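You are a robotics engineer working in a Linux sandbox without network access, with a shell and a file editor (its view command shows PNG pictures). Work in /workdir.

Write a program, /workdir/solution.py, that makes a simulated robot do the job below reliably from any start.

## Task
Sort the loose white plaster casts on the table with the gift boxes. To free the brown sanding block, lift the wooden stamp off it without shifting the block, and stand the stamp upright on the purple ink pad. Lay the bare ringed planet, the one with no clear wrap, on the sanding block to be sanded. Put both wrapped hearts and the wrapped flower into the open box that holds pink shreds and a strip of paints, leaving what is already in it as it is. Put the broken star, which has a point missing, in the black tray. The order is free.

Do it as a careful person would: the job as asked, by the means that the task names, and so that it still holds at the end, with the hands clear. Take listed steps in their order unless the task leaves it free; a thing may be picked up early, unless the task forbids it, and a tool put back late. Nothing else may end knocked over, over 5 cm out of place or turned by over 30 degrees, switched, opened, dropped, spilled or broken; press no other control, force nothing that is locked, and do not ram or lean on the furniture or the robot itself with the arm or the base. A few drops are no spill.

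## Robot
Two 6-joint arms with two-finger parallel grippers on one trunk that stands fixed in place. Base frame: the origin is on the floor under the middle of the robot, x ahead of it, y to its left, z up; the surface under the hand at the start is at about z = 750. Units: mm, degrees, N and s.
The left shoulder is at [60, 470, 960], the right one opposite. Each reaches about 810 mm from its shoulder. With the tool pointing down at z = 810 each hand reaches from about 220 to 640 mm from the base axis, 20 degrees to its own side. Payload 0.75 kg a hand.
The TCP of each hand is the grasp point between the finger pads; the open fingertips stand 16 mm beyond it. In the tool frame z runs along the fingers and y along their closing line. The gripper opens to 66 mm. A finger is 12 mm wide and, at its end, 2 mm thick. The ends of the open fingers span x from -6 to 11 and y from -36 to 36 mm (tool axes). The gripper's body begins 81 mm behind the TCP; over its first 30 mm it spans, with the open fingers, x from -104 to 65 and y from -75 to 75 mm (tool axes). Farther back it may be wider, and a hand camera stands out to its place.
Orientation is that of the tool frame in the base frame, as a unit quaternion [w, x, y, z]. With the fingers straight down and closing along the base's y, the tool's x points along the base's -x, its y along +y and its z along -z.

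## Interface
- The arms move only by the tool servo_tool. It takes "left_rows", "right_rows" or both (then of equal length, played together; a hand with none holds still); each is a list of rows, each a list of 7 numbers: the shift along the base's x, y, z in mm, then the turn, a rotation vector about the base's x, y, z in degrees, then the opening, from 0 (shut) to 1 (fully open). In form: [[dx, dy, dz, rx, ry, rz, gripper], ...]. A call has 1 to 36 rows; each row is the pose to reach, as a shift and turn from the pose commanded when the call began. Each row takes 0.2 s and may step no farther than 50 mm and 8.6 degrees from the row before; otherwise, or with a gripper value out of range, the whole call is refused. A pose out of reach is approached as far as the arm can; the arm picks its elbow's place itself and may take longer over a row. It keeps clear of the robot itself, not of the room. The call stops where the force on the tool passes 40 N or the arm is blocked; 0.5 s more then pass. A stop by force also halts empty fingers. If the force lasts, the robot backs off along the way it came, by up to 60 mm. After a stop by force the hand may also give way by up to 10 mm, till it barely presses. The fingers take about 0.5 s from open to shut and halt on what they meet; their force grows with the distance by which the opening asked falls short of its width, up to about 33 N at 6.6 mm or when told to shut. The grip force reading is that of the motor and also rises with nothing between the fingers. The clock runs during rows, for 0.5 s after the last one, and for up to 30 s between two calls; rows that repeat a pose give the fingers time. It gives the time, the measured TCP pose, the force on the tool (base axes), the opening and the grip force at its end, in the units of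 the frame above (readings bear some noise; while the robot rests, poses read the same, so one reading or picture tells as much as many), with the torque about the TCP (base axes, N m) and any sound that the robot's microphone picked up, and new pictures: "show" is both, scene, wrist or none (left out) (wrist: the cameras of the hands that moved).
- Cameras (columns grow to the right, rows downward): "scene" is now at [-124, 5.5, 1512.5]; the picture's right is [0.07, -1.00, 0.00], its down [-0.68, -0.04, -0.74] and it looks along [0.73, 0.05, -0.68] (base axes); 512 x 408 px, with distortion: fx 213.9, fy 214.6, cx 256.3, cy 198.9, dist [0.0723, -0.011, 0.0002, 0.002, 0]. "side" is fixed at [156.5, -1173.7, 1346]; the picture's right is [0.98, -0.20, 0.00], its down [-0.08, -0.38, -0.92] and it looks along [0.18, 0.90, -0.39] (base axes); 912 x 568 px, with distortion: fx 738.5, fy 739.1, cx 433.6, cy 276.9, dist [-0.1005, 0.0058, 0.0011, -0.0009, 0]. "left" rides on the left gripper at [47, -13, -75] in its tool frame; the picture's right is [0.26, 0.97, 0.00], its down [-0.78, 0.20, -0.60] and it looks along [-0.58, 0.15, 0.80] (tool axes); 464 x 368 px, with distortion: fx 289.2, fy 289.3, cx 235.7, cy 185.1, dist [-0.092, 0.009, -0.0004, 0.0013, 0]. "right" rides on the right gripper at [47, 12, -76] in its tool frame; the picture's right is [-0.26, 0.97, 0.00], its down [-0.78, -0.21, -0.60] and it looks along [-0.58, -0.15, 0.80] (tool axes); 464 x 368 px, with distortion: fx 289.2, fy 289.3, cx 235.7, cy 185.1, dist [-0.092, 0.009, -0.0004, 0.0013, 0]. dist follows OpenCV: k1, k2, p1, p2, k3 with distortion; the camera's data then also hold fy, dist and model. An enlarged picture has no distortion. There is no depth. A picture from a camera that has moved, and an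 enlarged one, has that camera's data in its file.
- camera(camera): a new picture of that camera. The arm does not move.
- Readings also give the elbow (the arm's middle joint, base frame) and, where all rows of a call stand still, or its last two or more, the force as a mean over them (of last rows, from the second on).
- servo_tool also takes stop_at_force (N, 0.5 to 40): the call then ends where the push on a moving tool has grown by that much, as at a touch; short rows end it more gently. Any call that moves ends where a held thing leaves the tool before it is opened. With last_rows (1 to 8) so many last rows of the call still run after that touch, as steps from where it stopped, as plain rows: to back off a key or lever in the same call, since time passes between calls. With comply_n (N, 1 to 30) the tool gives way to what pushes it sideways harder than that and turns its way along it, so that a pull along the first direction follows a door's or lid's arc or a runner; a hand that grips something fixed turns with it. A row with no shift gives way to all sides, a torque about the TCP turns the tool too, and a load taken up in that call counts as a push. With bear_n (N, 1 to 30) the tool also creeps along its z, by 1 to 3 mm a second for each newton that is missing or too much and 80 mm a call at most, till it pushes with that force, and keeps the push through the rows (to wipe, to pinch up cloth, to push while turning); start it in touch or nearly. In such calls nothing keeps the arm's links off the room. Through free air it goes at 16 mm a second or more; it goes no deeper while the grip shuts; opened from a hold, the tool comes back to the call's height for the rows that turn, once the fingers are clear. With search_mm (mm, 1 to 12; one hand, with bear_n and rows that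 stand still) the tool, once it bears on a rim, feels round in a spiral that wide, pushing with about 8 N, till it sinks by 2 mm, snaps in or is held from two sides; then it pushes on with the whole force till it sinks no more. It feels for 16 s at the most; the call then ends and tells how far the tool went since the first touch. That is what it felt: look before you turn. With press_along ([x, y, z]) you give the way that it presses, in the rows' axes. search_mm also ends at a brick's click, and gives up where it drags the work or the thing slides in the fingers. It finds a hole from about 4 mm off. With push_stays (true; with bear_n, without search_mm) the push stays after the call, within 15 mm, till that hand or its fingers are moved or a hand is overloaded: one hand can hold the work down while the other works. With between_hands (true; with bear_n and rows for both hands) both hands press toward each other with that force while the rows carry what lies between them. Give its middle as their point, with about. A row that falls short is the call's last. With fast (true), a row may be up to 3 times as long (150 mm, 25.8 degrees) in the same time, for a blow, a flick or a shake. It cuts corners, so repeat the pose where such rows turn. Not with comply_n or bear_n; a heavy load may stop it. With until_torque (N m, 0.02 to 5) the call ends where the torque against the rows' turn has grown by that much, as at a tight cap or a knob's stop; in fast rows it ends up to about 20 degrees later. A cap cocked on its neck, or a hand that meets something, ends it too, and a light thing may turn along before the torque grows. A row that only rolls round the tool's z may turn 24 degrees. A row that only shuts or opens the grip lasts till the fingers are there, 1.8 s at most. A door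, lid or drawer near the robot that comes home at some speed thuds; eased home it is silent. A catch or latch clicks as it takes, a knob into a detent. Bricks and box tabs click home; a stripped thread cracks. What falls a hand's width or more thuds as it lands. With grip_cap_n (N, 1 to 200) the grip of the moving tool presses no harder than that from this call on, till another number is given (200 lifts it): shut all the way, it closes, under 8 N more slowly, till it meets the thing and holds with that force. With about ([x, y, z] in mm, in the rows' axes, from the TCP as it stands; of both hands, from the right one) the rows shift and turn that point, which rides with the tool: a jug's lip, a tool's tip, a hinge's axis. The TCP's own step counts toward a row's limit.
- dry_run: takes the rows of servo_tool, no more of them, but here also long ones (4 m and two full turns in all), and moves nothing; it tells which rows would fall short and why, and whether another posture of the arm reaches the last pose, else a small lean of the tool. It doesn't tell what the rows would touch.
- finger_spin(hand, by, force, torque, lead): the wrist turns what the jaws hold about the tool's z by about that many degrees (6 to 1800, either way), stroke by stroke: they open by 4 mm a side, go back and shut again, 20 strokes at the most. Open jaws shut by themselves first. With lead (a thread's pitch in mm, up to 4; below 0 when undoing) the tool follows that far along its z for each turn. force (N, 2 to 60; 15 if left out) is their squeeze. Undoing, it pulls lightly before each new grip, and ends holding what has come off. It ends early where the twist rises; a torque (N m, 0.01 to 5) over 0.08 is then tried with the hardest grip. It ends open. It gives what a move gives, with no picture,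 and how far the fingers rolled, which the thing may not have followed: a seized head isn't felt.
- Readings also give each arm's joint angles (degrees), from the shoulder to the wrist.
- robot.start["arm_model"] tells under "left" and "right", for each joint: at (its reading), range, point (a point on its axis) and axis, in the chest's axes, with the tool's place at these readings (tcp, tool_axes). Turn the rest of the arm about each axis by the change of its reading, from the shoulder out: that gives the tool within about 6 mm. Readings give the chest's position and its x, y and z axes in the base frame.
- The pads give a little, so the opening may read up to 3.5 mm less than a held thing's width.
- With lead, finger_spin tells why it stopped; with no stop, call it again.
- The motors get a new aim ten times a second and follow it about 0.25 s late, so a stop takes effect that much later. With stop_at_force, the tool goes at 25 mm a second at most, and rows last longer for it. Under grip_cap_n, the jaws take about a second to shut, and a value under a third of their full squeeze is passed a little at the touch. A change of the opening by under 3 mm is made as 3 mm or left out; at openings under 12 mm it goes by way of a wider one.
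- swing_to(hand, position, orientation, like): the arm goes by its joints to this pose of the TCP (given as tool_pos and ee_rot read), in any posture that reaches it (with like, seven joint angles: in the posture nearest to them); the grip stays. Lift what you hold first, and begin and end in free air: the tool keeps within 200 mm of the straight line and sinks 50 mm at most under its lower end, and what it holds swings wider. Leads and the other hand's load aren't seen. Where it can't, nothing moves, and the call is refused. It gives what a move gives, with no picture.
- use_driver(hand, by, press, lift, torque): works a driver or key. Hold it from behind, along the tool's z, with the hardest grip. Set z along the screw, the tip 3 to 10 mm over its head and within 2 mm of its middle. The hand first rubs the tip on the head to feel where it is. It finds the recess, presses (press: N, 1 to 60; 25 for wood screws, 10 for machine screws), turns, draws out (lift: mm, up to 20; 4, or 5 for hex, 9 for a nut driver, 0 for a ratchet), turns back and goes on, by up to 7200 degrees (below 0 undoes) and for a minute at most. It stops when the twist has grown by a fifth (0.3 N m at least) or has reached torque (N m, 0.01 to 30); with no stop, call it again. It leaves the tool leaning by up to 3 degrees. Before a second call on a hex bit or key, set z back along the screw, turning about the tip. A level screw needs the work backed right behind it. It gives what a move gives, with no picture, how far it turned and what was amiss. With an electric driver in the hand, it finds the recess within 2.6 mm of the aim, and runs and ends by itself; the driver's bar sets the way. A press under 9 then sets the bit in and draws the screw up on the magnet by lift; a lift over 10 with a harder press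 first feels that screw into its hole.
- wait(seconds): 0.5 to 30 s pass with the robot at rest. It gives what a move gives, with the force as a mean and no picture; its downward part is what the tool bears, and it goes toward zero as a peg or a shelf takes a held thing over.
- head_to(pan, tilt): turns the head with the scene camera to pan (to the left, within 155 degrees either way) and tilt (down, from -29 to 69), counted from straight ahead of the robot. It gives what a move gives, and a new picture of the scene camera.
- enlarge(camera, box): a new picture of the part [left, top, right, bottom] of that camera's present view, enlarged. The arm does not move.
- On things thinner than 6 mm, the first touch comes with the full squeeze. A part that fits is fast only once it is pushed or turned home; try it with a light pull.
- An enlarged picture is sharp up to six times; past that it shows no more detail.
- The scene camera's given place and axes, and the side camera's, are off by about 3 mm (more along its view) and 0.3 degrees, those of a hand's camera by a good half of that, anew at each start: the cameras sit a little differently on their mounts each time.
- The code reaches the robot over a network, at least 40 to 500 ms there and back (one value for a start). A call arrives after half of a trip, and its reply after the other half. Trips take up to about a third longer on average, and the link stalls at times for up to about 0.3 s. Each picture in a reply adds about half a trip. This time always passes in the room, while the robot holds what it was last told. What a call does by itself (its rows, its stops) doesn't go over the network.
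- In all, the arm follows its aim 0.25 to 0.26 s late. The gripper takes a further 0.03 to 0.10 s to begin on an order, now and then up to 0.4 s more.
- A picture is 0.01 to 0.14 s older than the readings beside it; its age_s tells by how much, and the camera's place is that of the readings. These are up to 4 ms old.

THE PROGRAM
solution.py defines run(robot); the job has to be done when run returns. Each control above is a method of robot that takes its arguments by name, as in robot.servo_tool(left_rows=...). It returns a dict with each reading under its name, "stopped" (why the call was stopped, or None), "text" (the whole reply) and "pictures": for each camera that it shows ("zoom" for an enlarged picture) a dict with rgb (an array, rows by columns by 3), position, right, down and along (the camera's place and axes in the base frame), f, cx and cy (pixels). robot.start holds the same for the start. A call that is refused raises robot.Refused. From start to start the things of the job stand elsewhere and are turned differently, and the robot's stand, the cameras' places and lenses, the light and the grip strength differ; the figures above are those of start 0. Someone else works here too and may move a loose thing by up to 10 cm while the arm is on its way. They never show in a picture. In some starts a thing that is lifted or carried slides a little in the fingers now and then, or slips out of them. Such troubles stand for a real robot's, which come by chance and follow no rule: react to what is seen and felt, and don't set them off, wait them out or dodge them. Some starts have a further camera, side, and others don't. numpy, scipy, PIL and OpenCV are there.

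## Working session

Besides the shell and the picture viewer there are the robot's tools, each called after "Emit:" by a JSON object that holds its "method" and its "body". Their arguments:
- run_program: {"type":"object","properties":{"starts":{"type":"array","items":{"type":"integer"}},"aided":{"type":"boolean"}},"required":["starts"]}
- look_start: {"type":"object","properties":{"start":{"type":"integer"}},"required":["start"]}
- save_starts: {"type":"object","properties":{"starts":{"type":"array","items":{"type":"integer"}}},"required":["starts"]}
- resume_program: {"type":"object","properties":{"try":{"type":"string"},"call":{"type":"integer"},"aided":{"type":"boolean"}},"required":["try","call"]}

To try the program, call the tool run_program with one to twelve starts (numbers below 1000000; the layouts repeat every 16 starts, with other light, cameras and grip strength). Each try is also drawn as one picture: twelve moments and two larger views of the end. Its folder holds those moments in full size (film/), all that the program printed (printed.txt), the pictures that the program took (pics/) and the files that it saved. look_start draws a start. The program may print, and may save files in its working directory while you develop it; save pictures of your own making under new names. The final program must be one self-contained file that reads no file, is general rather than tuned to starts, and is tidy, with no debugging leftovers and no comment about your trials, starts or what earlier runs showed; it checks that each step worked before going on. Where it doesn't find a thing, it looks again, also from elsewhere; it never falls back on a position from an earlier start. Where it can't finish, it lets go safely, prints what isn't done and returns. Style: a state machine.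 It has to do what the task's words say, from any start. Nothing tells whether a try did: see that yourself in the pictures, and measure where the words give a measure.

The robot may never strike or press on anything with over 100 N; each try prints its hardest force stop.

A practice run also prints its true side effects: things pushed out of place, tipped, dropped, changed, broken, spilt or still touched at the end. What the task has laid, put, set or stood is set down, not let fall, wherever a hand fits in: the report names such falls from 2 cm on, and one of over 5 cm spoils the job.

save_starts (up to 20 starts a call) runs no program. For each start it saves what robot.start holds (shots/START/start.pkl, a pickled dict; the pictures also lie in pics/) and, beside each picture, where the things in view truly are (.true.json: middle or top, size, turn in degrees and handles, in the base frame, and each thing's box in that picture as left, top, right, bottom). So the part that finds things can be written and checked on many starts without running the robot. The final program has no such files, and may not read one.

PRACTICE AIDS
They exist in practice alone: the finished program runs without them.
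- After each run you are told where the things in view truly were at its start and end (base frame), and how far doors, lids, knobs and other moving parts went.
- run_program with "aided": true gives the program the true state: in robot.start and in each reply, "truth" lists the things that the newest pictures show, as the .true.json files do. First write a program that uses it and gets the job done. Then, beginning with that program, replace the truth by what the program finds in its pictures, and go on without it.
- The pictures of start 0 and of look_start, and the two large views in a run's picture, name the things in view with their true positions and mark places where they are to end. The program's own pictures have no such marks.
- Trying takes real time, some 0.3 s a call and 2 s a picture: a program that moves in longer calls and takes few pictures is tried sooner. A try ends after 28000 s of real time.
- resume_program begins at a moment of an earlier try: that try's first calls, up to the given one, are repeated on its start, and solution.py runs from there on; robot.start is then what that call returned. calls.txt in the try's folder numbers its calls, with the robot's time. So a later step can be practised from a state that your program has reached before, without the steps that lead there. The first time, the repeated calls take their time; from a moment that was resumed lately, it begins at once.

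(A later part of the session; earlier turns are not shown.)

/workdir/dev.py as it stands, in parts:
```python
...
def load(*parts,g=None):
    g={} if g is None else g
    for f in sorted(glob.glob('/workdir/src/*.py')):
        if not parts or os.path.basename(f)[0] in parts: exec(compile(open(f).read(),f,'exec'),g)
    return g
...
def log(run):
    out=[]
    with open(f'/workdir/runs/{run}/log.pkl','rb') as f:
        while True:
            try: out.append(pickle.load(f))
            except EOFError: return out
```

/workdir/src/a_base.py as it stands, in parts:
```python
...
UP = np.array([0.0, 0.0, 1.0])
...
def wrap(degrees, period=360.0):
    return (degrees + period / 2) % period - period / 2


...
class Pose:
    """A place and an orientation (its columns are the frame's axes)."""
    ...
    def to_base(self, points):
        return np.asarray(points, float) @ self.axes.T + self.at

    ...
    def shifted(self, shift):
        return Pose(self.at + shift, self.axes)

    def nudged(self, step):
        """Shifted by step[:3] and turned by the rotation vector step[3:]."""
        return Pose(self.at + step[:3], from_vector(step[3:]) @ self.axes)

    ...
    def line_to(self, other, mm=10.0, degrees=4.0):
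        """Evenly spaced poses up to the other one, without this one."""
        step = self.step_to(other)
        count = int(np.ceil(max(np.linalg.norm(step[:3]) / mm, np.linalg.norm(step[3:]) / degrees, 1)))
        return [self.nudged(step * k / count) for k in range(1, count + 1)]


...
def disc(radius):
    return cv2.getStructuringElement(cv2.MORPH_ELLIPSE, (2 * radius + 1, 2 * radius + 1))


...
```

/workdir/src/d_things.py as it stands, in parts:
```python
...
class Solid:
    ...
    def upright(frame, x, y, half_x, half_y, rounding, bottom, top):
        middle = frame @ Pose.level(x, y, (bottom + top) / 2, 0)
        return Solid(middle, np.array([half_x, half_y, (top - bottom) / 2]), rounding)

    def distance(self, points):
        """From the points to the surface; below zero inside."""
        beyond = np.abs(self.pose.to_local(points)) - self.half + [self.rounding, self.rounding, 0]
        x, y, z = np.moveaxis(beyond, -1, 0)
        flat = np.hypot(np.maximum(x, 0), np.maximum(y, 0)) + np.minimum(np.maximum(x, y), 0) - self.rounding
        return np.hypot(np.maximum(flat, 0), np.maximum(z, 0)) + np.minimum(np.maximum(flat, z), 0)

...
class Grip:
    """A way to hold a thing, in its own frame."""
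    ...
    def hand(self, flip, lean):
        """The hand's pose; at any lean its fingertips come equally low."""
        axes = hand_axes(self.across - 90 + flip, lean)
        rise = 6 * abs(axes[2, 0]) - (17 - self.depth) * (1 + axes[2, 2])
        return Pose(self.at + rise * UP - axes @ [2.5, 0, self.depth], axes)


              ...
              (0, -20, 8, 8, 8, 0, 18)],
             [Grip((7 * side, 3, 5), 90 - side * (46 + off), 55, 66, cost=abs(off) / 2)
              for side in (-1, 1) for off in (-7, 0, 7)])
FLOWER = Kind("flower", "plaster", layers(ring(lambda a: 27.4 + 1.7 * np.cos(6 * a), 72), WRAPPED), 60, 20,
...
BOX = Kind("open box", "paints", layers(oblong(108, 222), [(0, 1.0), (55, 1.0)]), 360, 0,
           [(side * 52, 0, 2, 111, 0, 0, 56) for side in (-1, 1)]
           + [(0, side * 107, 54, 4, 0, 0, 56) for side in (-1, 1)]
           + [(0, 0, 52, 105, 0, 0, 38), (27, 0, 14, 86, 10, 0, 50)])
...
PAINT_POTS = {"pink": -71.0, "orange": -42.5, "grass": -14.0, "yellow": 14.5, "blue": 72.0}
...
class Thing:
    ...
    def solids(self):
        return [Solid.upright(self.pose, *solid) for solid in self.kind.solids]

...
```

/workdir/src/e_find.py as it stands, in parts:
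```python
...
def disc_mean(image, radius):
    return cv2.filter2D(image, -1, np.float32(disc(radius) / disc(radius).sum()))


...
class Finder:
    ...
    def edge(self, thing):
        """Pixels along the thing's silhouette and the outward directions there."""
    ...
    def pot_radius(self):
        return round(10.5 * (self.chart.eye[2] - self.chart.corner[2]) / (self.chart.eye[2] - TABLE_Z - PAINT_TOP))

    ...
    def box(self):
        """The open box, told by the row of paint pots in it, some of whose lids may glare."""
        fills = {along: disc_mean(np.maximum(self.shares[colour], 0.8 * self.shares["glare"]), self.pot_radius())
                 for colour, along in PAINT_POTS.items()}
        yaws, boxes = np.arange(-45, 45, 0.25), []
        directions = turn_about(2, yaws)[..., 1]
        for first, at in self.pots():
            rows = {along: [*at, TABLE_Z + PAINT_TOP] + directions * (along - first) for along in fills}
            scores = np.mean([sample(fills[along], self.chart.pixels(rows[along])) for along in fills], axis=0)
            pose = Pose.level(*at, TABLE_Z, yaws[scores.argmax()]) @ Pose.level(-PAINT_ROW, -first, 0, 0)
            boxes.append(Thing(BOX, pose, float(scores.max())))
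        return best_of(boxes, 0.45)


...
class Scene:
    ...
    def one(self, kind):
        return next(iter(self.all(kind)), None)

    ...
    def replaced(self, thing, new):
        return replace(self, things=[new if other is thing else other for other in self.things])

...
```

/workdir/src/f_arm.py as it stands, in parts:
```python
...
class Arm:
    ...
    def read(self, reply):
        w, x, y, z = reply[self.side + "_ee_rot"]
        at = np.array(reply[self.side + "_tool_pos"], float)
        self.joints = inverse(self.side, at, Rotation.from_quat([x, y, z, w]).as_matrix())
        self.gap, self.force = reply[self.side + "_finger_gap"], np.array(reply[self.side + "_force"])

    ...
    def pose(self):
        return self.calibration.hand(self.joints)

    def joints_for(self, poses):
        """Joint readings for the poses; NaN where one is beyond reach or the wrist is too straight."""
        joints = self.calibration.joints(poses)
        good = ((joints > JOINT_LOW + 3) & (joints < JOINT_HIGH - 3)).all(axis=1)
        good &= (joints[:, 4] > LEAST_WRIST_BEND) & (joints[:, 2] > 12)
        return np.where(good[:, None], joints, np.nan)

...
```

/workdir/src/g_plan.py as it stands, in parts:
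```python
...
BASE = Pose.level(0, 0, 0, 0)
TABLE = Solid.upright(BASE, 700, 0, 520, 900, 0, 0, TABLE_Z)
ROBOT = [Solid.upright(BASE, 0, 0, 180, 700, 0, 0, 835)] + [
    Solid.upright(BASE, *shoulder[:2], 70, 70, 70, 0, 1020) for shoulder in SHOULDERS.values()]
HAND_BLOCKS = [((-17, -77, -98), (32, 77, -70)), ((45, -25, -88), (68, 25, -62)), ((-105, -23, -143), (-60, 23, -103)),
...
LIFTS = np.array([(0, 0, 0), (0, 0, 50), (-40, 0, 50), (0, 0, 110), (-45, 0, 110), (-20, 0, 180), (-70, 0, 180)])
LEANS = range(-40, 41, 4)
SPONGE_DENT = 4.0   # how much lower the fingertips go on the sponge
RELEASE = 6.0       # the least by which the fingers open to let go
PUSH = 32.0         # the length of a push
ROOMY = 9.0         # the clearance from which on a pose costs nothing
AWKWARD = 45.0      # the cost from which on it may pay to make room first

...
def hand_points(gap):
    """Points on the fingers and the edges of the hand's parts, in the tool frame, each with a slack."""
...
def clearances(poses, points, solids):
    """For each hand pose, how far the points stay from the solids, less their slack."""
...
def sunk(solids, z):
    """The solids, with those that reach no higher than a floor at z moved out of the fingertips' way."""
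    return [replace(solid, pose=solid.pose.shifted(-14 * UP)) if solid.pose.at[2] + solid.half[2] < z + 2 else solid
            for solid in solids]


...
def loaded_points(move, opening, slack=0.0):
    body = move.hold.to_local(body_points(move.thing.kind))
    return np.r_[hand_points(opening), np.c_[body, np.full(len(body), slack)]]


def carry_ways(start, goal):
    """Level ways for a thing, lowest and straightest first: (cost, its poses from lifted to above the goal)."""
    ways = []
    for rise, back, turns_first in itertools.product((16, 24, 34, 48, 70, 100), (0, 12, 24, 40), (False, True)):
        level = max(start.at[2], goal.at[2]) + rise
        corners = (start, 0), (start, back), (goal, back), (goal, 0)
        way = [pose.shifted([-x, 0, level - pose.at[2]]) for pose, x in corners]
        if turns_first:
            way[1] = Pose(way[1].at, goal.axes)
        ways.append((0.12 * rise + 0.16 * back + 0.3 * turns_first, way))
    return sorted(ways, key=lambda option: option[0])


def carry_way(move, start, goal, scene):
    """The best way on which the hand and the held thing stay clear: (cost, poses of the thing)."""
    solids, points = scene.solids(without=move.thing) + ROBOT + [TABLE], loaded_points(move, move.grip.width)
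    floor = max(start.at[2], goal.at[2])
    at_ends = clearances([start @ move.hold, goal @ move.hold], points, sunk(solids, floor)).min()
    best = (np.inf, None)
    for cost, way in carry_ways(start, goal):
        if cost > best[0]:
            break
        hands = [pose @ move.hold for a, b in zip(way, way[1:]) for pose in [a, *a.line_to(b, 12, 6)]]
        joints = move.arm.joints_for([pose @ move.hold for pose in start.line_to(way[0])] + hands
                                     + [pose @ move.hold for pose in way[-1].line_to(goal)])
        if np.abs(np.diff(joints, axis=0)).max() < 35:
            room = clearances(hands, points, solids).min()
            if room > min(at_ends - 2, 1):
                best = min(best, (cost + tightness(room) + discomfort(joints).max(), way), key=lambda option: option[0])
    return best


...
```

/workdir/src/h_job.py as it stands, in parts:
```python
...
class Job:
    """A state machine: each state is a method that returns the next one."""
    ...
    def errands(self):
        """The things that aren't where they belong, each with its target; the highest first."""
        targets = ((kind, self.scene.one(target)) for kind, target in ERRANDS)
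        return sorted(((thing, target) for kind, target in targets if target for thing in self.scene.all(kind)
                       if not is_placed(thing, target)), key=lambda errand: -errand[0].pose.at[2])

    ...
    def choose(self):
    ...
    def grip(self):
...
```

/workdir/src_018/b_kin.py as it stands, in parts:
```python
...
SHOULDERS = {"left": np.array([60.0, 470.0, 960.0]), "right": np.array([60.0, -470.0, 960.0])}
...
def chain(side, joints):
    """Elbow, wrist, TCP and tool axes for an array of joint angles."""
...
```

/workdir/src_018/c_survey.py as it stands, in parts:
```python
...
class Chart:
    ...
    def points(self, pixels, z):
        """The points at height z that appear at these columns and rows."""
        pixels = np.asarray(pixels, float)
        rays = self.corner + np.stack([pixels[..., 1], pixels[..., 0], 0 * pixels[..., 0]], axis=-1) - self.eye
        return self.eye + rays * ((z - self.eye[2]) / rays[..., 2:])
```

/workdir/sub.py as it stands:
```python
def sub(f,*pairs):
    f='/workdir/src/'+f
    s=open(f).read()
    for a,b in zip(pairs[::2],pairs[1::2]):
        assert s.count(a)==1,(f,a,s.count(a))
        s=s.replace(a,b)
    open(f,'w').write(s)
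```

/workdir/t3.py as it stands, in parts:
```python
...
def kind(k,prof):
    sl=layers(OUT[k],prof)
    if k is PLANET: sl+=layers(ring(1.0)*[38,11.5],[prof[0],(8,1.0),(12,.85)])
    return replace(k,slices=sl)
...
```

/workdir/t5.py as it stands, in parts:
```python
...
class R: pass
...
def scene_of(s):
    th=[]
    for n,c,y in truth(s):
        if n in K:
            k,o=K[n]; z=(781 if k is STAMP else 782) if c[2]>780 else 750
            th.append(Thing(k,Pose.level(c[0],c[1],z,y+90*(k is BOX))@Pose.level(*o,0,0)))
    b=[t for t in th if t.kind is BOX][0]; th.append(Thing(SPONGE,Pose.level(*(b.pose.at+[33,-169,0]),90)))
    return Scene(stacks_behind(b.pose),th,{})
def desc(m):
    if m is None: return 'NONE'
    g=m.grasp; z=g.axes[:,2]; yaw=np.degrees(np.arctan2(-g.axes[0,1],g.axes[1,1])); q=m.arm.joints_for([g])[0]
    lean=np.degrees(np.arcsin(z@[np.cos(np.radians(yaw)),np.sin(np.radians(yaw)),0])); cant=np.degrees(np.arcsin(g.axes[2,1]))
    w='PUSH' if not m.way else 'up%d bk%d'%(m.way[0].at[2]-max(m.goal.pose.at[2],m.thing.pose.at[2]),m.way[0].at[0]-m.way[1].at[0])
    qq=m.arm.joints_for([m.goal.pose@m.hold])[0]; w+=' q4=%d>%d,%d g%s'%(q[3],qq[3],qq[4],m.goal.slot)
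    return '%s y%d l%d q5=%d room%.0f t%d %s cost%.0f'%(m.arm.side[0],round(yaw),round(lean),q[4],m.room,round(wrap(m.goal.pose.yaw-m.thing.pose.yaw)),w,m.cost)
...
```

View /workdir/v/a.png

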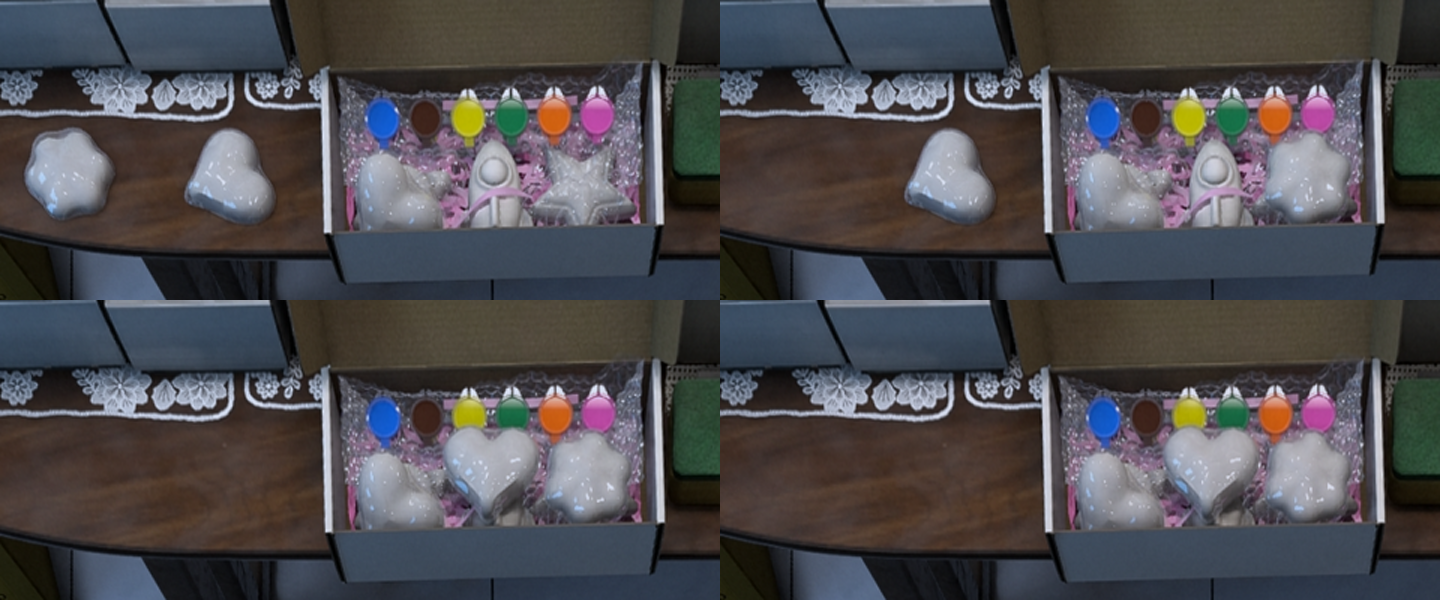

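```bash
cd /workdir; cat t5.py | head -40; cat > t44.py <<'E'
from dev import *
load(g=globals())
def feats(side,q):
    el,wr,at,ax=chain(side,q); P=Pose(at,ax).to_base(hand_points(66)[:,:3]); S=SHOULDERS[side]
    def seg(P,a,b):
        t=np.clip((P-a)@(b-a)/((b-a)@(b-a)),0,1); return np.linalg.norm(P-a-t[:,None]*(b-a),axis=1).min()
    return [seg(P,S-[0,0,130],S+[0,0,30]),seg(P,S,el),ROBOT[0].distance(P).min(),np.hypot(*(wr-S)[:2]),q[2]]
F=[]
for run in sorted(os.listdir('runs')):
    if run[:3] not in ('018','021'): continue
    cur={}
    for c,n,o,r in log(run):
        for s in ('left','right'):
            if s+'_rows' in o:
                q=np.delete(r[s+'_joint angles'],2); f=feats(s,q)
                F.append(f)
                if 'short' in r['text']: print(run,c,np.round(f))
F=np.array(F); print(len(F)); print(np.percentile(F,[0,0.1,0.5,1,2,5,50,99,100],axis=0).round())
E
python3 t44.py
```

```text
from dev import *
load('a','b','c','d','e','f','g',g=globals())
np.set_printoptions(precision=1,suppress=True,linewidth=200)
class R: pass
def mkarm(side):
    r=R(); r.start={side+'_ee_rot':[0,0,1,0],side+'_tool_pos':[290,520 if side=='left' else -520,1080],side+'_finger_gap':66,side+'_force':[0,0,0]}; return Arm(r,side)
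K={'wrapped plaster heart':(HEART,(1,3.5)),'wrapped plaster flower':(FLOWER,(0,0)),'broken plaster star':(STAR,(2.5,4)),'plaster planet':(PLANET,(0,0)),'stamp':(STAMP,(0,0)),'sanding block':(BLOCK,(0,0)),'ink pad':(PAD,(0,0)),'black tray':(TRAY,(0,0)),'sample box':(BOX,(0,0))}
def scene_of(s):
    th=[]
    for n,c,y in truth(s):
        if n in K:
            k,o=K[n]; z=(781 if k is STAMP else 782) if c[2]>780 else 750
            th.append(Thing(k,Pose.level(c[0],c[1],z,y+90*(k is BOX))@Pose.level(*o,0,0)))
    b=[t for t in th if t.kind is BOX][0]; th.append(Thing(SPONGE,Pose.level(*(b.pose.at+[33,-169,0]),90)))
    return Scene(stacks_behind(b.pose),th,{})
def desc(m):
    if m is None: return 'NONE'
    g=m.grasp; z=g.axes[:,2]; yaw=np.degrees(np.arctan2(-g.axes[0,1],g.axes[1,1])); q=m.arm.joints_for([g])[0]
    lean=np.degrees(np.arcsin(z@[np.cos(np.radians(yaw)),np.sin(np.radians(yaw)),0])); cant=np.degrees(np.arcsin(g.axes[2,1]))
    w='PUSH' if not m.way else 'up%d bk%d'%(m.way[0].at[2]-max(m.goal.pose.at[2],m.thing.pose.at[2]),m.way[0].at[0]-m.way[1].at[0])
    qq=m.arm.joints_for([m.goal.pose@m.hold])[0]; w+=' q4=%d>%d,%d g%s'%(q[3],qq[3],qq[4],m.goal.slot)
    return '%s y%d l%d q5=%d room%.0f t%d %s cost%.0f'%(m.arm.side[0],round(yaw),round(lean),q[4],m.room,round(wrap(m.goal.pose.yaw-m.thing.pose.yaw)),w,m.cost)
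if __name__=='__main__':
  for s in map(int,sys.argv[1:]):
    sc=scene_of(s); arms=[mkarm('left'),mkarm('right')]; free=list(BOX_SLOTS); o=[]; t0=time.time()
    H=sorted(sc.all(HEART),key=lambda t:t.pose.at[1])
    for th,tk in [(sc.one(STAR),TRAY),(H[0],BOX),(sc.one(STAMP),PAD),(sc.one(PLANET),BLOCK),(sc.one(FLOWER),BOX),(H[1],BOX)]:
      for k in range(3):
        t1=time.time(); m=plan_errand(arms,th,sc.one(tk),sc,free); r=''
        if m:
            try:
                m.arm.opening=m.grip.opening; r=len(route(m.arm,m.grasp@hover(),sc))
            except Trouble as e: r='NOROUTE'
            new=Thing(th.kind,m.goal.pose); sc=sc.replaced(th,new); th=new
            if m.goal.slot is not None: free.remove(m.goal.slot)
        if tk is BOX or not m or r=='NOROUTE' or os.environ.get('ALL'): o.append('%s: %s%s r%s %.0fs'%(th.kind.name[-5:],'' if not m or m.target else 'PRE ',desc(m),r,time.time()-t1))
        if not m or m.target: break
    print(s,'%.0fs'%(time.time()-t0),' | '.join(o),flush=True)
021_start108 211 [100. 109.  40. 148. 161.]
021_start118 172 [113. 121.  41. 210. 150.]
3435
[[100. 101.   1. 143.  24.]
 [103. 108.   2. 164.  33.]
 [117. 121.  11. 182.  36.]
 [124. 137.  12. 187.  40.]
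 [139. 141.  16. 211.  44.]
 [165. 176.  27. 229.  56.]
 [291. 249. 140. 366. 110.]
 [524. 272. 300. 586. 155.]
 [529. 275. 341. 596. 163.]]
```

```bash
cd /workdir; rm -rf src_021; cp -r src src_021; cat sub.py; python3 - <<'E'
from sub import sub
sub('d_things.py','''        return Pose(self.at + rise * UP - axes @ [2.5, 0, self.depth], axes)''',
'''        ahead = 4 * axes[:, 2] * [1, 1, 0]      # leaning pads reach a cast's foot with their rear corners
        return Pose(self.at + rise * UP + ahead - axes @ [2.5, 0, self.depth], axes)''',
'''             [Grip((7 * side, 3, 5), 90 - side * (46 + off), 55, 66, cost=abs(off) / 2)
''','''             [Grip((6 * side, 4 + off / 6, 5), 90 - side * (46 + off), 55, 66, cost=abs(off) / 2)
''')
sub('e_find.py','''        fills = {along: disc_mean(np.maximum(self.shares[colour], 0.8 * self.shares["glare"]), self.pot_radius())
                 for colour, along in PAINT_POTS.items()}
''','''        glare = 0.8 * cv2.morphologyEx(self.shares["glare"], cv2.MORPH_TOPHAT, disc(self.pot_radius() + 5))
        fills = {along: disc_mean(np.maximum(self.shares[colour], glare), self.pot_radius())
                 for colour, along in PAINT_POTS.items()}
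''')
sub('g_plan.py','''Solid.upright(BASE, *shoulder[:2], 70, 70, 70, 0, 1020)''','''Solid.upright(BASE, *shoulder[:2], 105, 105, 105, 0, 1020)''',
'''    """Level ways for a thing, lowest and straightest first: (cost, its poses from lifted to above the goal)."""
    ways = []
    for rise, back, turns_first in itertools.product((16, 24, 34, 48, 70, 100), (0, 12, 24, 40), (False, True)):
        level = max(start.at[2], goal.at[2]) + rise
        corners = (start, 0), (start, back), (goal, back), (goal, 0)
        way = [pose.shifted([-x, 0, level - pose.at[2]]) for pose, x in corners]
        if turns_first:
            way[1] = Pose(way[1].at, goal.axes)
        ways.append((0.12 * rise + 0.16 * back + 0.3 * turns_first, way))
    return sorted(ways, key=lambda option: option[0])
''','''    """Level ways for a thing, lowest and straightest first: (cost, its poses from lifted to above the goal).

    To pass the box's lid the hand can tip toward the robot, or draw back, which brings the thing near the table's edge.
    """
    options = itertools.product((16, 24, 32, 48, 70, 100), (0, 12, 24, 40), (0, 9, 18), (False, True))
    for cost, rise, back, tip, turns_first in sorted((np.dot(each, [0.12, 0.4, 0.12, 0.3]), *each) for each in options):
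        first, last = (pose.shifted(UP * (max(start.at[2], goal.at[2]) + rise - pose.at[2])) for pose in (start, goal))
        turned, aside = Pose(first.at, last.axes) if turns_first else first, [-back, 0, 0, 0, -tip, 0]
        yield cost, [first, turned.nudged(aside), last.nudged(aside), last]
''',
'''    floor = max(start.at[2], goal.at[2])
    at_ends = clearances([start @ move.hold, goal @ move.hold], points, sunk(solids, floor)).min()
    best = (np.inf, None)
''','''    floor, lowest = max(start.at[2], goal.at[2]), points[points[:, 2] > -25]
    at_ends = clearances([start @ move.hold, goal @ move.hold], hand_points(move.grip.width), sunk(solids, floor)).min()
    best = (np.inf, None)
''',
'''        if np.abs(np.diff(joints, axis=0)).max() < 35:
''','''        if np.abs(np.diff(joints, axis=0)).max() < 35 and clearances(hands, lowest, solids).min() > LOAD_ROOM:
''',
'''AWKWARD = 45.0 ''','''LOAD_ROOM = 5.5     # the least by which the fingertips and what they carry pass over anything
AWKWARD = 45.0 ''')
E
cat > t45.py <<'E'
# offline: whole job planned on truth scenes; shows box carries with their room and overhang
from t15 import *
rng=np.random.default_rng(int(os.environ.get('SEED',0)))
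def noisy(t):
    if t.kind in (BOX,): return t
    return replace(t,pose=t.pose.nudged(np.r_[rng.normal(0,1.2,2),0,0,0,rng.normal(0,2.5)]))
def info(m,sc):
    if not m.way: return ''
    P=[p for a,b in zip(m.way,m.way[1:]) for p in [a,*a.line_to(b,4,3)]]; H=[p@m.hold for p in P]
    S=sc.solids(without=m.thing)+ROBOT+[TABLE]; pts=loaded_points(m,m.grip.width); b=sc.one(BOX).pose
    rel=np.array([p.at-b.at for p in P]); out=np.abs(rel[:,1])>95
    return ' tip%d hand%.0f low%.0f xout%.0f xin%.0f q5min%.0f'%(round(np.degrees(np.arccos(min(1,m.way[2].axes[2,2])))),clearances(H,hand_points(m.grip.width),S).min(),clearances(H,pts[pts[:,2]>-25],S).min(),rel[out,0].min() if out.any() else 99,rel[:,0].min(),m.arm.joints_for(H)[:,4].min())
def mkjob(sc):
    r=R(); r.start={}
    for side,y in (('left',520),('right',-520)): r.start.update({side+'_ee_rot':[0,0,1,0],side+'_tool_pos':[290,y,1080],side+'_finger_gap':66,side+'_force':[0,0,0]})
    job=Job(r); job.scene=sc; job.searches=9; return job
debug_move=lambda j:None
def whole(job,only=None):
    o=[]
    while job.choose()==job.approach:
        m=job.move; o.append('%s%s%s %s'%('' if m.target else 'PRE ',m.thing.kind.name[-5:],'S' if m.thing.pose.at[2]>770 else '',re.sub(r' q4=\S+','',desc(m)))+info(m,job.scene))
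        if m.goal.slot is not None: job.boxed[m.goal.slot]=m.thing.kind; job.scene.things.remove(m.thing)
        else: job.scene=job.scene.replaced(m.thing,replace(m.thing,pose=m.goal.pose))
    return o
if __name__=='__main__':
  for s in map(int,sys.argv[1:]):
    sc=scene_of(s); sc.things=[noisy(t) for t in sc.things]
    job=mkjob(sc); t0=time.time(); o=whole(job)
    print(s,'box',sc.one(BOX).pose.at[:2],'%.0fs'%(time.time()-t0),'LEFT',[t.kind.name for t,_ in job.errands()],'\n   '+'\n   '.join(x for x in o if os.environ.get('ALL') or 'heart' in x or 'lower' in x or float(x.split('cost')[1].split()[0])>28),flush=True)
E
export OMP_NUM_THREADS=1 OPENBLAS_NUM_THREADS=1; (timeout 560 python3 t45.py 0 1 2 3 4 5 6 7 > v/o1.txt 2>&1 &  timeout 560 python3 t45.py 8 9 10 11 12 13 14 15 > v/o2.txt 2>&1; wait); cat v/o1.txt v/o2.txt
```

```text
def sub(f,*pairs):
    f='/workdir/src/'+f
    s=open(f).read()
    for a,b in zip(pairs[::2],pairs[1::2]):
        assert s.count(a)==1,(f,a,s.count(a))
        s=s.replace(a,b)
    open(f,'w').write(s)
0 box [332. 229.] 16s LEFT [] 
   heartS l y-145 l-16 q5=64 room10 t-10 up100 bk12 g63.0 cost37 tip0 hand16 low13 xout7 xin-29 q5min52
   lower l y43 l36 q5=27 room21 t-50 up24 bk12 g-63.0 cost38 tip0 hand6 low5 xout-6 xin-25 q5min21
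   heart l y153 l-4 q5=24 room8 t-110 up100 bk0 g0.0 cost43 tip18 hand11 low10 xout5 xin-15 q5min33
1 box [382.  79.] 13s LEFT [] 
   heartS r y-142 l-16 q5=36 room10 t-70 up100 bk0 g-63.0 cost42 tip0 hand29 low8 xout2 xin-13 q5min53
   lower l y-124 l-16 q5=32 room13 t-40 up24 bk0 g63.0 cost20 tip0 hand6 low7 xout-12 xin-17 q5min29
   heart l y-39 l20 q5=11 room5 t30 up24 bk0 g0.0 cost31 tip0 hand8 low7 xout-5 xin-15 q5min23
2 box [332. 179.] 26s LEFT [] 
   heartS l y-135 l-20 q5=82 room9 t-20 up100 bk0 g63.0 cost39 tip9 hand14 low6 xout17 xin-17 q5min52
   lower l y-155 l-8 q5=18 room14 t-30 up70 bk0 g-63.0 cost30 tip18 hand11 low8 xout2 xin-13 q5min21
   PRE heart l y-43 l28 q5=15 room5 t-30 up16 bk0 gNone cost41 tip0 hand11 low11 xout-7 xin-7 q5min13
   heart l y-154 l-8 q5=20 room16 t-20 up32 bk12 g0.0 cost22 tip9 hand10 low10 xout-12 xin-22 q5min23
3 box [382.  29.] 12s LEFT [] 
   heartS r y41 l24 q5=19 room8 t-20 up100 bk12 g63.0 cost47 tip0 hand21 low14 xout7 xin-29 q5min37
   lower l y-139 l-20 q5=32 room30 t-50 up24 bk12 g-63.0 cost25 tip0 hand8 low8 xout-12 xin-25 q5min41
   heart l y157 l-4 q5=38 room10 t50 up70 bk0 g0.0 cost30 tip18 hand11 low8 xout-0 xin-15 q5min43
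4 box [382.  79.] 16s LEFT [] 
   heartS r y-141 l-16 q5=36 room9 t-70 up100 bk0 g-63.0 cost39 tip9 hand30 low9 xout3 xin-13 q5min43
   lower l y-157 l-12 q5=23 room12 t0 up24 bk12 g63.0 cost23 tip0 hand8 low8 xout-22 xin-29 q5min34
   heart l y-137 l-4 q5=37 room10 t-60 up32 bk12 g0.0 cost18 tip9 hand10 low11 xout-16 xin-27 q5min34
5 box [282.  79.] 26s LEFT [] 
   heartS r y-140 l-16 q5=29 room8 t-10 up48 bk24 g63.0 cost45 tip18 hand9 low7 xout-5 xin-41 q5min32
   lower l y79 l12 q5=30 room15 t-80 up70 bk0 g-63.0 cost25 tip0 hand10 low9 xout-5 xin-13 q5min40
   PRE heart l y-53 l36 q5=24 room15 t-30 up16 bk0 gNone cost50 tip0 hand3 low16 xout15 xin15 q5min21
   heart l y-164 l0 q5=28 room9 t-40 up100 bk0 g0.0 cost30 tip0 hand13 low11 xout-2 xin-15 q5min58
6 box [282. 179.] 30s LEFT [] 
   heartS l y-136 l-24 q5=81 room10 t-20 up100 bk12 g63.0 cost39 tip0 hand20 low13 xout7 xin-29 q5min58
   PRE lower l y86 l36 q5=40 room8 t0 up16 bk0 gNone cost29 tip0 hand8 low16 xout15 xin15 q5min42
   lower l y-154 l-4 q5=18 room10 t-30 up100 bk0 g-63.0 cost31 tip0 hand12 low17 xout-1 xin-13 q5min55
   heart l y-124 l16 q5=31 room3 t-20 up32 bk0 g0.0 cost44 tip18 hand5 low6 xout-16 xin-16 q5min31
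7 box [382.  79.] 25s LEFT [] 
   heartS r y-139 l-20 q5=30 room10 t-70 up32 bk24 g-63.0 cost47 tip0 hand11 low9 xout-22 xin-37 q5min36
   lower l y-58 l20 q5=20 room10 t70 up24 bk12 g63.0 cost28 tip0 hand7 low8 xout-19 xin-29 q5min22
   PRE heart l y-48 l40 q5=21 room21 t0 up16 bk0 gNone cost30 tip0 hand16 low13 xout15 xin15 q5min20
   heart l y-140 l-4 q5=35 room10 t-10 up70 bk0 g0.0 cost27 tip18 hand12 low12 xout-3 xin-15 q5min35
8 box [432. 129.] 13s LEFT [] 
   heartS r y-145 l-28 q5=28 room10 t10 up100 bk0 g-63.0 cost46 tip0 hand21 low10 xout2 xin-13 q5min43
   lower l y-156 l-12 q5=27 room10 t0 up24 bk12 g63.0 cost23 tip0 hand6 low8 xout-21 xin-29 q5min37
   heart l y-138 l0 q5=41 room11 t-60 up48 bk0 g0.0 cost16 tip18 hand11 low10 xout-7 xin-15 q5min32
9 box [432.  79.] 24s LEFT [] 
   heartS r y45 l28 q5=22 room10 t0 up100 bk0 g-63.0 cost45 tip0 hand19 low10 xout5 xin-8 q5min38
   lower l y-148 l-8 q5=35 room11 t-10 up48 bk0 g63.0 cost20 tip18 hand9 low7 xout-10 xin-17 q5min28
   PRE heart l y130 l-24 q5=16 room9 t-30 up16 bk0 gNone cost32 tip0 hand12 low16 xout15 xin15 q5min19
   heart l y-161 l-8 q5=37 room6 t-10 up70 bk0 g0.0 cost21 tip18 hand13 low9 xout2 xin-10 q5min35
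10 box [382. 179.] 13s LEFT [] 
   heartS r y45 l28 q5=29 room10 t0 up100 bk0 g-63.0 cost42 tip0 hand19 low10 xout5 xin-8 q5min44
   lower l y-126 l-28 q5=23 room9 t-40 up24 bk0 g63.0 cost23 tip0 hand7 low7 xout-12 xin-17 q5min30
   heart l y58 l28 q5=33 room11 t-30 up70 bk0 g0.0 cost32 tip18 hand8 low8 xout-0 xin-15 q5min38
11 box [332. 129.] 16s LEFT [] 
   heartS r y-139 l-20 q5=32 room10 t10 up100 bk0 g-63.0 cost44 tip0 hand12 low11 xout1 xin-13 q5min48
   lower l y-81 l-8 q5=32 room9 t-70 up32 bk0 g63.0 cost18 tip9 hand9 low8 xout-14 xin-17 q5min26
   heart l y-95 l8 q5=29 room11 t110 up48 bk0 g0.0 cost22 tip9 hand13 low8 xout-8 xin-15 q5min31
12 box [282. 129.] 28s LEFT [] 
   heartS r y-141 l-16 q5=35 room9 t-70 up70 bk0 g-63.0 cost40 tip18 hand10 low5 xout3 xin-13 q5min45
   lower l y-116 l-12 q5=25 room10 t-40 up32 bk0 g63.0 cost18 tip9 hand9 low9 xout-14 xin-17 q5min37
   PRE heart l y119 l-32 q5=24 room16 t0 up16 bk0 gNone cost30 tip0 hand16 low16 xout15 xin15 q5min22
   heart l y-54 l12 q5=13 room10 t50 up70 bk0 g0.0 cost29 tip0 hand7 low8 xout1 xin-10 q5min38
13 box [382. 179.] 23s LEFT [] 
   heartS r y-135 l-24 q5=35 room10 t0 up100 bk0 g-63.0 cost43 tip0 hand16 low9 xout5 xin-8 q5min50
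   lower l y71 l12 q5=33 room13 t-60 up32 bk0 g63.0 cost17 tip9 hand10 low8 xout-14 xin-17 q5min35
   PRE heart l y132 l-36 q5=24 room17 t0 up16 bk0 gNone cost26 tip0 hand16 low15 xout15 xin15 q5min23
   heart l y-140 l-4 q5=31 room9 t-10 up70 bk0 g0.0 cost28 tip18 hand12 low12 xout-3 xin-15 q5min29
14 box [282. 229.] 25s LEFT [] 
   heartS l y-136 l-24 q5=71 room10 t-20 up100 bk12 g63.0 cost39 tip0 hand20 low13 xout7 xin-29 q5min55
   lower l y-48 l16 q5=22 room11 t20 up24 bk12 g-63.0 cost45 tip0 hand2 low5 xout-11 xin-25 q5min21
   heart l y-108 l-12 q5=24 room14 t-60 up32 bk12 g0.0 cost22 tip9 hand8 low11 xout-17 xin-27 q5min35
15 box [382. 179.] 22s LEFT [] 
   heartS r y55 l28 q5=28 room10 t-10 up100 bk0 g-63.0 cost47 tip0 hand22 low11 xout1 xin-13 q5min43
   lower l y89 l20 q5=42 room15 t-70 up24 bk0 g63.0 cost18 tip0 hand8 low8 xout-12 xin-17 q5min23
   PRE heart l y132 l-36 q5=24 room18 t0 up16 bk0 gNone cost26 tip0 hand16 low13 xout15 xin15 q5min24
   heart l y-140 l-4 q5=31 room10 t-10 up70 bk0 g0.0 cost27 tip18 hand12 low12 xout-3 xin-15 q5min29
```

```bash
cd /workdir; python3 - <<'E'
from sub import sub
s=open('src/g_plan.py').read()
a=s.index('def carry_ways('); b=s.index('def carry_way(')
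s=s[:a]+'''def carry_ways(start, goal):
    """Level ways for a thing, the safest first: (cost, its poses from lifted to above the goal).

    To pass the box's lid, the hand can tip toward the robot or keep to a lane nearer the table's edge.
    """
    options = [(RISES[rise] + LANES[lane] + 0.1 * tip + 0.3 * turns_first, rise, lane, tip, turns_first)
               for rise, lane, tip, turns_first in itertools.product(RISES, LANES, (0, 9, 18), (False, True))]
    near, level = min(start.at[0], goal.at[0]), max(start.at[2], goal.at[2])
    for cost, rise, lane, tip, turns_first in sorted(options):
        first, last = (pose.shifted(UP * (level + rise - pose.at[2])) for pose in (start, goal))
        ends = Pose(first.at, last.axes) if turns_first else first, last
        yield cost, [first, *(end.nudged([min(near + lane - end.at[0], 0), 0, 0, 0, -tip, 0]) for end in ends), last]


'''+s[b:]
open('src/g_plan.py','w').write(s)
sub('g_plan.py','''LEANS = range(-40, 41, 4)
''','''LEANS = range(-40, 41, 4)
# Heights of a carry above its higher end, and limits to its x beyond its nearer end, each with its cost.
RISES = {16: 2, 24: 3, 32: 4, 42: 7, 70: 20, 100: 32}
LANES = {np.inf: 0, 24: 1, 10: 2.5, 0: 4, -12: 9, -26: 16}
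''')
E
sed -i "s/w='PUSH' if not m.way else 'up%d bk%d'%(m.way\[0\].at\[2\]-max(m.goal.pose.at\[2\],m.thing.pose.at\[2\]),m.way\[0\].at\[0\]-m.way\[1\].at\[0\])/w='PUSH' if not m.way else 'up%d bk%d,%d'%(m.way[0].at[2]-max(m.goal.pose.at[2],m.thing.pose.at[2]),m.way[0].at[0]-m.way[1].at[0],m.way[3].at[0]-m.way[2].at[0])/" t5.py
export OMP_NUM_THREADS=1 OPENBLAS_NUM_THREADS=1; (timeout 560 python3 t45.py 0 1 2 3 4 5 6 7 > v/o1.txt 2>&1 &  timeout 560 python3 t45.py 8 9 10 11 12 13 14 15 > v/o2.txt 2>&1; wait); cat v/o1.txt v/o2.txt
```

```text
0 box [332. 229.] 38s LEFT [] 
   heartS l y-145 l-16 q5=64 room10 t-10 up32 bk42,0 g63.0 cost27 tip0 hand10 low11 xout-10 xin-17 q5min39
   lower l y43 l36 q5=27 room21 t-50 up24 bk37,0 g-63.0 cost34 tip0 hand8 low7 xout-9 xin-13 q5min21
   PRE heart l y-34 l32 q5=23 room17 t-30 up16 bk0,0 gNone cost27 tip0 hand16 low16 xout15 xin15 q5min20
   heart l y-64 l4 q5=25 room13 t-100 up42 bk19,0 g0.0 cost22 tip18 hand9 low11 xout-11 xin-15 q5min28
1 box [382.  79.] 19s LEFT [] 
   heartS r y-142 l-16 q5=36 room10 t-70 up32 bk45,0 g-63.0 cost38 tip0 hand10 low8 xout-13 xin-13 q5min39
   lower l y-124 l-16 q5=32 room13 t-40 up24 bk11,0 g63.0 cost19 tip0 hand8 low8 xout-13 xin-17 q5min28
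   heart l y-39 l20 q5=11 room5 t30 up24 bk0,0 g0.0 cost31 tip0 hand8 low7 xout-5 xin-15 q5min23
2 box [332. 179.] 33s LEFT [] 
   heartS l y-135 l-20 q5=82 room9 t-20 up32 bk40,0 g63.0 cost29 tip0 hand9 low10 xout-10 xin-17 q5min44
   lower l y-155 l-8 q5=18 room14 t-30 up32 bk33,0 g-63.0 cost32 tip9 hand5 low8 xout-13 xin-13 q5min22
   PRE heart l y-43 l28 q5=15 room5 t-30 up16 bk0,0 gNone cost41 tip0 hand11 low11 xout-7 xin-7 q5min13
   heart l y-154 l-8 q5=20 room16 t-20 up32 bk24,0 g0.0 cost21 tip9 hand11 low10 xout-10 xin-10 q5min23
3 box [382.  29.] 15s LEFT [] 
   heartS r y41 l24 q5=19 room8 t-20 up32 bk42,0 g63.0 cost36 tip0 hand12 low12 xout-10 xin-17 q5min23
   lower l y-139 l-20 q5=32 room30 t-50 up24 bk20,0 g-63.0 cost23 tip0 hand8 low7 xout-9 xin-13 q5min41
   heart l y157 l-4 q5=38 room10 t50 up32 bk28,0 g0.0 cost29 tip9 hand8 low7 xout-15 xin-15 q5min43
4 box [382.  79.] 24s LEFT [] 
   heartS r y-141 l-16 q5=36 room9 t-70 up32 bk47,0 g-63.0 cost34 tip0 hand9 low9 xout-13 xin-13 q5min42
   lower l y-157 l-12 q5=23 room12 t0 up32 bk24,0 g63.0 cost22 tip9 hand7 low7 xout-14 xin-17 q5min25
   heart l y-137 l-4 q5=37 room10 t-60 up32 bk25,0 g0.0 cost17 tip9 hand11 low11 xout-15 xin-15 q5min33
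5 box [282.  79.] 36s LEFT [] 
   heartS r y-147 l-16 q5=30 room10 t-10 up32 bk42,0 g63.0 cost33 tip0 hand10 low10 xout-10 xin-17 q5min36
   lower l y-101 l-12 q5=31 room10 t-100 up32 bk18,0 g-63.0 cost25 tip9 hand9 low8 xout-13 xin-13 q5min41
   PRE heart l y-53 l36 q5=24 room15 t-30 up16 bk0,0 gNone cost51 tip0 hand3 low16 xout15 xin15 q5min21
   heart l y-164 l0 q5=28 room9 t-40 up32 bk29,0 g0.0 cost31 tip18 hand11 low7 xout-15 xin-15 q5min29
6 box [282. 179.] 38s LEFT [] 
   heartS l y-136 l-24 q5=81 room10 t-20 up32 bk42,0 g63.0 cost29 tip0 hand12 low11 xout-10 xin-17 q5min45
   PRE lower l y86 l36 q5=40 room8 t0 up16 bk0,0 gNone cost29 tip0 hand8 low16 xout15 xin15 q5min42
   lower l y-34 l16 q5=12 room10 t10 up24 bk27,0 g-63.0 cost41 tip0 hand4 low8 xout-13 xin-13 q5min21
   heart l y-124 l16 q5=31 room3 t-20 up32 bk0,0 g0.0 cost43 tip18 hand5 low6 xout-16 xin-16 q5min31
7 box [382.  79.] 35s LEFT [] 
   heartS r y-139 l-20 q5=30 room10 t-70 up32 bk45,0 g-63.0 cost41 tip0 hand12 low9 xout-13 xin-13 q5min33
   lower l y-58 l20 q5=20 room10 t70 up24 bk20,0 g63.0 cost24 tip0 hand7 low7 xout-12 xin-17 q5min22
   PRE heart l y-48 l40 q5=21 room21 t0 up16 bk0,0 gNone cost30 tip0 hand16 low13 xout15 xin15 q5min20
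   heart l y-140 l-4 q5=35 room10 t-10 up32 bk29,0 g0.0 cost26 tip9 hand8 low8 xout-15 xin-15 q5min36
8 box [432. 129.] 19s LEFT [] 
   heartS r y-145 l-28 q5=28 room10 t10 up32 bk48,0 g-63.0 cost42 tip0 hand9 low9 xout-13 xin-13 q5min30
   lower l y-156 l-12 q5=27 room10 t0 up24 bk40,0 g63.0 cost21 tip0 hand6 low8 xout-16 xin-17 q5min34
   heart l y-138 l0 q5=41 room11 t-60 up42 bk0,0 g0.0 cost19 tip18 hand11 low7 xout-7 xin-15 q5min31
9 box [432.  79.] 33s LEFT [] 
   heartS r y52 l28 q5=23 room10 t-70 up32 bk45,0 g-63.0 cost44 tip0 hand12 low8 xout-13 xin-13 q5min24
   lower l y-148 l-20 q5=29 room28 t-10 up24 bk17,0 g63.0 cost17 tip0 hand8 low8 xout-13 xin-17 q5min37
   PRE heart l y130 l-24 q5=16 room9 t-30 up16 bk0,0 gNone cost32 tip0 hand12 low16 xout15 xin15 q5min19
   heart l y-161 l-8 q5=37 room6 t-10 up32 bk24,0 g0.0 cost20 tip9 hand9 low10 xout-10 xin-10 q5min36
10 box [382. 179.] 21s LEFT [] 
   heartS l y-142 l-16 q5=83 room10 t-20 up32 bk40,0 g63.0 cost34 tip0 hand10 low11 xout-10 xin-17 q5min42
   lower l y-126 l-28 q5=23 room9 t-60 up24 bk25,0 g-63.0 cost29 tip0 hand8 low7 xout-9 xin-13 q5min29
   heart l y58 l28 q5=33 room11 t-30 up24 bk31,0 g0.0 cost30 tip0 hand7 low7 xout-11 xin-15 q5min23
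11 box [332. 129.] 24s LEFT [] 
   heartS r y41 l24 q5=26 room8 t10 up32 bk48,0 g-63.0 cost44 tip9 hand9 low9 xout-13 xin-13 q5min28
   lower l y-81 l-8 q5=32 room9 t-70 up32 bk0,0 g63.0 cost18 tip9 hand9 low8 xout-14 xin-17 q5min26
   heart l y-95 l8 q5=29 room11 t110 up32 bk0,0 g0.0 cost23 tip9 hand7 low7 xout-8 xin-15 q5min27
12 box [282. 129.] 39s LEFT [] 
   heartS r y-141 l-16 q5=35 room9 t-70 up32 bk47,0 g-63.0 cost34 tip0 hand9 low9 xout-13 xin-13 q5min41
   lower l y-116 l-12 q5=25 room10 t-40 up32 bk0,0 g63.0 cost17 tip9 hand9 low9 xout-14 xin-17 q5min37
   PRE heart l y119 l-32 q5=24 room16 t0 up16 bk0,0 gNone cost30 tip0 hand16 low16 xout15 xin15 q5min22
   heart l y-54 l12 q5=13 room10 t50 up32 bk14,0 g0.0 cost28 tip9 hand8 low8 xout-6 xin-10 q5min21
13 box [382. 179.] 34s LEFT [] 
   heartS l y-142 l-16 q5=82 room9 t-20 up32 bk41,0 g63.0 cost35 tip0 hand9 low11 xout-10 xin-17 q5min42
   lower l y-109 l-12 q5=33 room13 t-90 up32 bk9,0 g-63.0 cost23 tip9 hand9 low8 xout-13 xin-13 q5min36
   PRE heart l y132 l-36 q5=24 room17 t0 up16 bk0,0 gNone cost26 tip0 hand16 low15 xout15 xin15 q5min23
   heart l y-140 l-4 q5=31 room9 t-10 up32 bk29,0 g0.0 cost28 tip9 hand7 low9 xout-15 xin-15 q5min31
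14 box [282. 229.] 39s LEFT [] 
   heartS l y-136 l-24 q5=71 room10 t-20 up32 bk42,0 g63.0 cost29 tip0 hand12 low11 xout-10 xin-17 q5min41
   lower l y-48 l16 q5=22 room11 t20 up24 bk23,0 g-63.0 cost43 tip0 hand2 low7 xout-8 xin-13 q5min21
   heart l y79 l8 q5=23 room11 t-60 up32 bk10,0 g0.0 cost23 tip9 hand10 low8 xout-10 xin-15 q5min24
15 box [382. 179.] 31s LEFT [] 
   heartS l y-139 l-16 q5=84 room8 t-20 up32 bk39,0 g63.0 cost37 tip0 hand8 low10 xout-10 xin-17 q5min43
   lower l y89 l20 q5=42 room15 t-100 up32 bk19,0 g-63.0 cost25 tip9 hand9 low8 xout-13 xin-13 q5min36
   PRE heart l y132 l-36 q5=24 room18 t0 up16 bk0,0 gNone cost26 tip0 hand16 low13 xout15 xin15 q5min24
   heart l y-140 l-4 q5=31 room10 t-10 up32 bk29,0 g0.0 cost26 tip9 hand8 low8 xout-15 xin-15 q5min31
```

```bash
cd /workdir; cat > t46.py <<'E'
from t45 import *
for s in map(int,sys.argv[1:]):
    sc=scene_of(s); job=mkjob(sc); job.choose(); m=job.move; print(s,desc(m))
    solids, points = sc.solids(without=m.thing) + ROBOT + [TABLE], loaded_points(m, m.grip.width)
    for cost,way in carry_ways(m.thing.pose,m.goal.pose):
        up=way[0].at[2]-790
        if up not in (32,42) or np.abs(way[1].axes-way[2].axes).max()<1e-6 and abs(wrap(way[0].yaw-way[3].yaw))>1 and 0: continue
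        hands = [pose @ m.hold for a, b in zip(way, way[1:]) for pose in [a, *a.line_to(b, 12, 6)]]
        j=m.arm.joints_for(hands); x=way[1].at[0]-sc.one(BOX).pose.at[0]
        if x<-5 or x>30: continue
        print('  up%d x%.0f tip%.0f tf%d'%(up,x,np.degrees(np.arccos(min(1,way[2].axes[2,2]))),np.abs(way[1].axes-way[2].axes).max()<1e-6),'room %.0f low %.0f q5 %.0f'%(clearances(hands,points,solids).min(),clearances(hands,points[points[:,2]>-25],solids).min(),j[:,4].min()),end=';')
    print()
E
python3 t46.py 1 2 8 5
```

```text
1 r y-143 l-16 q5=36 room10 t-70 up32 bk47,0 q4=-4>-16,77 g-63.0 cost38
  up32 x11 tip0 tf0 room -2 low -2 q5 41;  up32 x11 tip0 tf1 room -1 low -1 q5 42;  up32 x11 tip9 tf0 room 0 low 0 q5 33;  up32 x11 tip9 tf1 room 2 low 2 q5 41;  up32 x-3 tip0 tf0 room 4 low 4 q5 40;  up32 x-3 tip0 tf1 room 4 low 4 q5 42;  up32 x11 tip18 tf0 room -1 low -1 q5 29;  up32 x11 tip18 tf1 room 1 low 1 q5 38;  up32 x-3 tip9 tf0 room 5 low 5 q5 32;  up32 x-3 tip9 tf1 room 6 low 6 q5 41;  up42 x11 tip0 tf0 room -2 low -2 q5 42;  up32 x-3 tip18 tf0 room 6 low 6 q5 29;  up42 x11 tip0 tf1 room -1 low -1 q5 44;  up32 x-3 tip18 tf1 room 5 low 5 q5 38;  up42 x11 tip9 tf0 room -1 low -1 q5 34;  up42 x11 tip9 tf1 room 2 low 2 q5 43;  up42 x-3 tip0 tf0 room 4 low 4 q5 41;  up42 x-3 tip0 tf1 room 4 low 4 q5 44;  up42 x11 tip18 tf0 room 2 low 2 q5 30;  up42 x11 tip18 tf1 room 4 low 4 q5 39;  up42 x-3 tip9 tf0 room 6 low 6 q5 34;  up42 x-3 tip9 tf1 room 7 low 7 q5 43;  up42 x-3 tip18 tf0 room 10 low 10 q5 30;  up42 x-3 tip18 tf1 room 10 low 10 q5 39;
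2 l y-136 l-20 q5=81 room9 t-20 up32 bk41,0 q4=19>33,37 g63.0 cost29
  up32 x7 tip0 tf0 room -0 low -0 q5 43;  up32 x7 tip0 tf1 room -2 low -2 q5 43;  up32 x7 tip9 tf0 room 3 low 3 q5 41;  up32 x7 tip9 tf1 room 1 low 1 q5 41;  up32 x7 tip18 tf0 room 1 low 1 q5 41;  up32 x7 tip18 tf1 room -2 low -2 q5 41;  up42 x7 tip0 tf0 room -0 low -0 q5 45;  up42 x7 tip0 tf1 room -2 low -2 q5 45;  up42 x7 tip9 tf0 room 2 low 2 q5 43;  up42 x7 tip9 tf1 room -1 low -1 q5 43;  up42 x7 tip18 tf0 room 5 low 5 q5 43;  up42 x7 tip18 tf1 room 3 low 3 q5 43;
8 r y60 l8 q5=52 room10 t-90 up16 bk0,0 q4=4>-8,64 gNone cost6

5 r y-136 l-20 q5=22 room9 t-20 up32 bk41,0 q4=-11>-16,68 g63.0 cost32
  up32 x7 tip0 tf0 room -0 low -0 q5 28;  up32 x7 tip0 tf1 room -2 low -2 q5 29;  up32 x7 tip9 tf0 room 3 low 3 q5 25;  up32 x7 tip9 tf1 room 1 low 1 q5 28;  up32 x7 tip18 tf0 room 1 low 1 q5 25;  up32 x7 tip18 tf1 room -2 low -2 q5 27;  up42 x7 tip0 tf0 room -0 low -0 q5 30;  up42 x7 tip0 tf1 room -2 low -2 q5 31;  up42 x7 tip9 tf0 room 2 low 2 q5 27;  up42 x7 tip9 tf1 room -1 low -1 q5 30;  up42 x7 tip18 tf0 room 5 low 5 q5 27;  up42 x7 tip18 tf1 room 3 low 3 q5 28;
```

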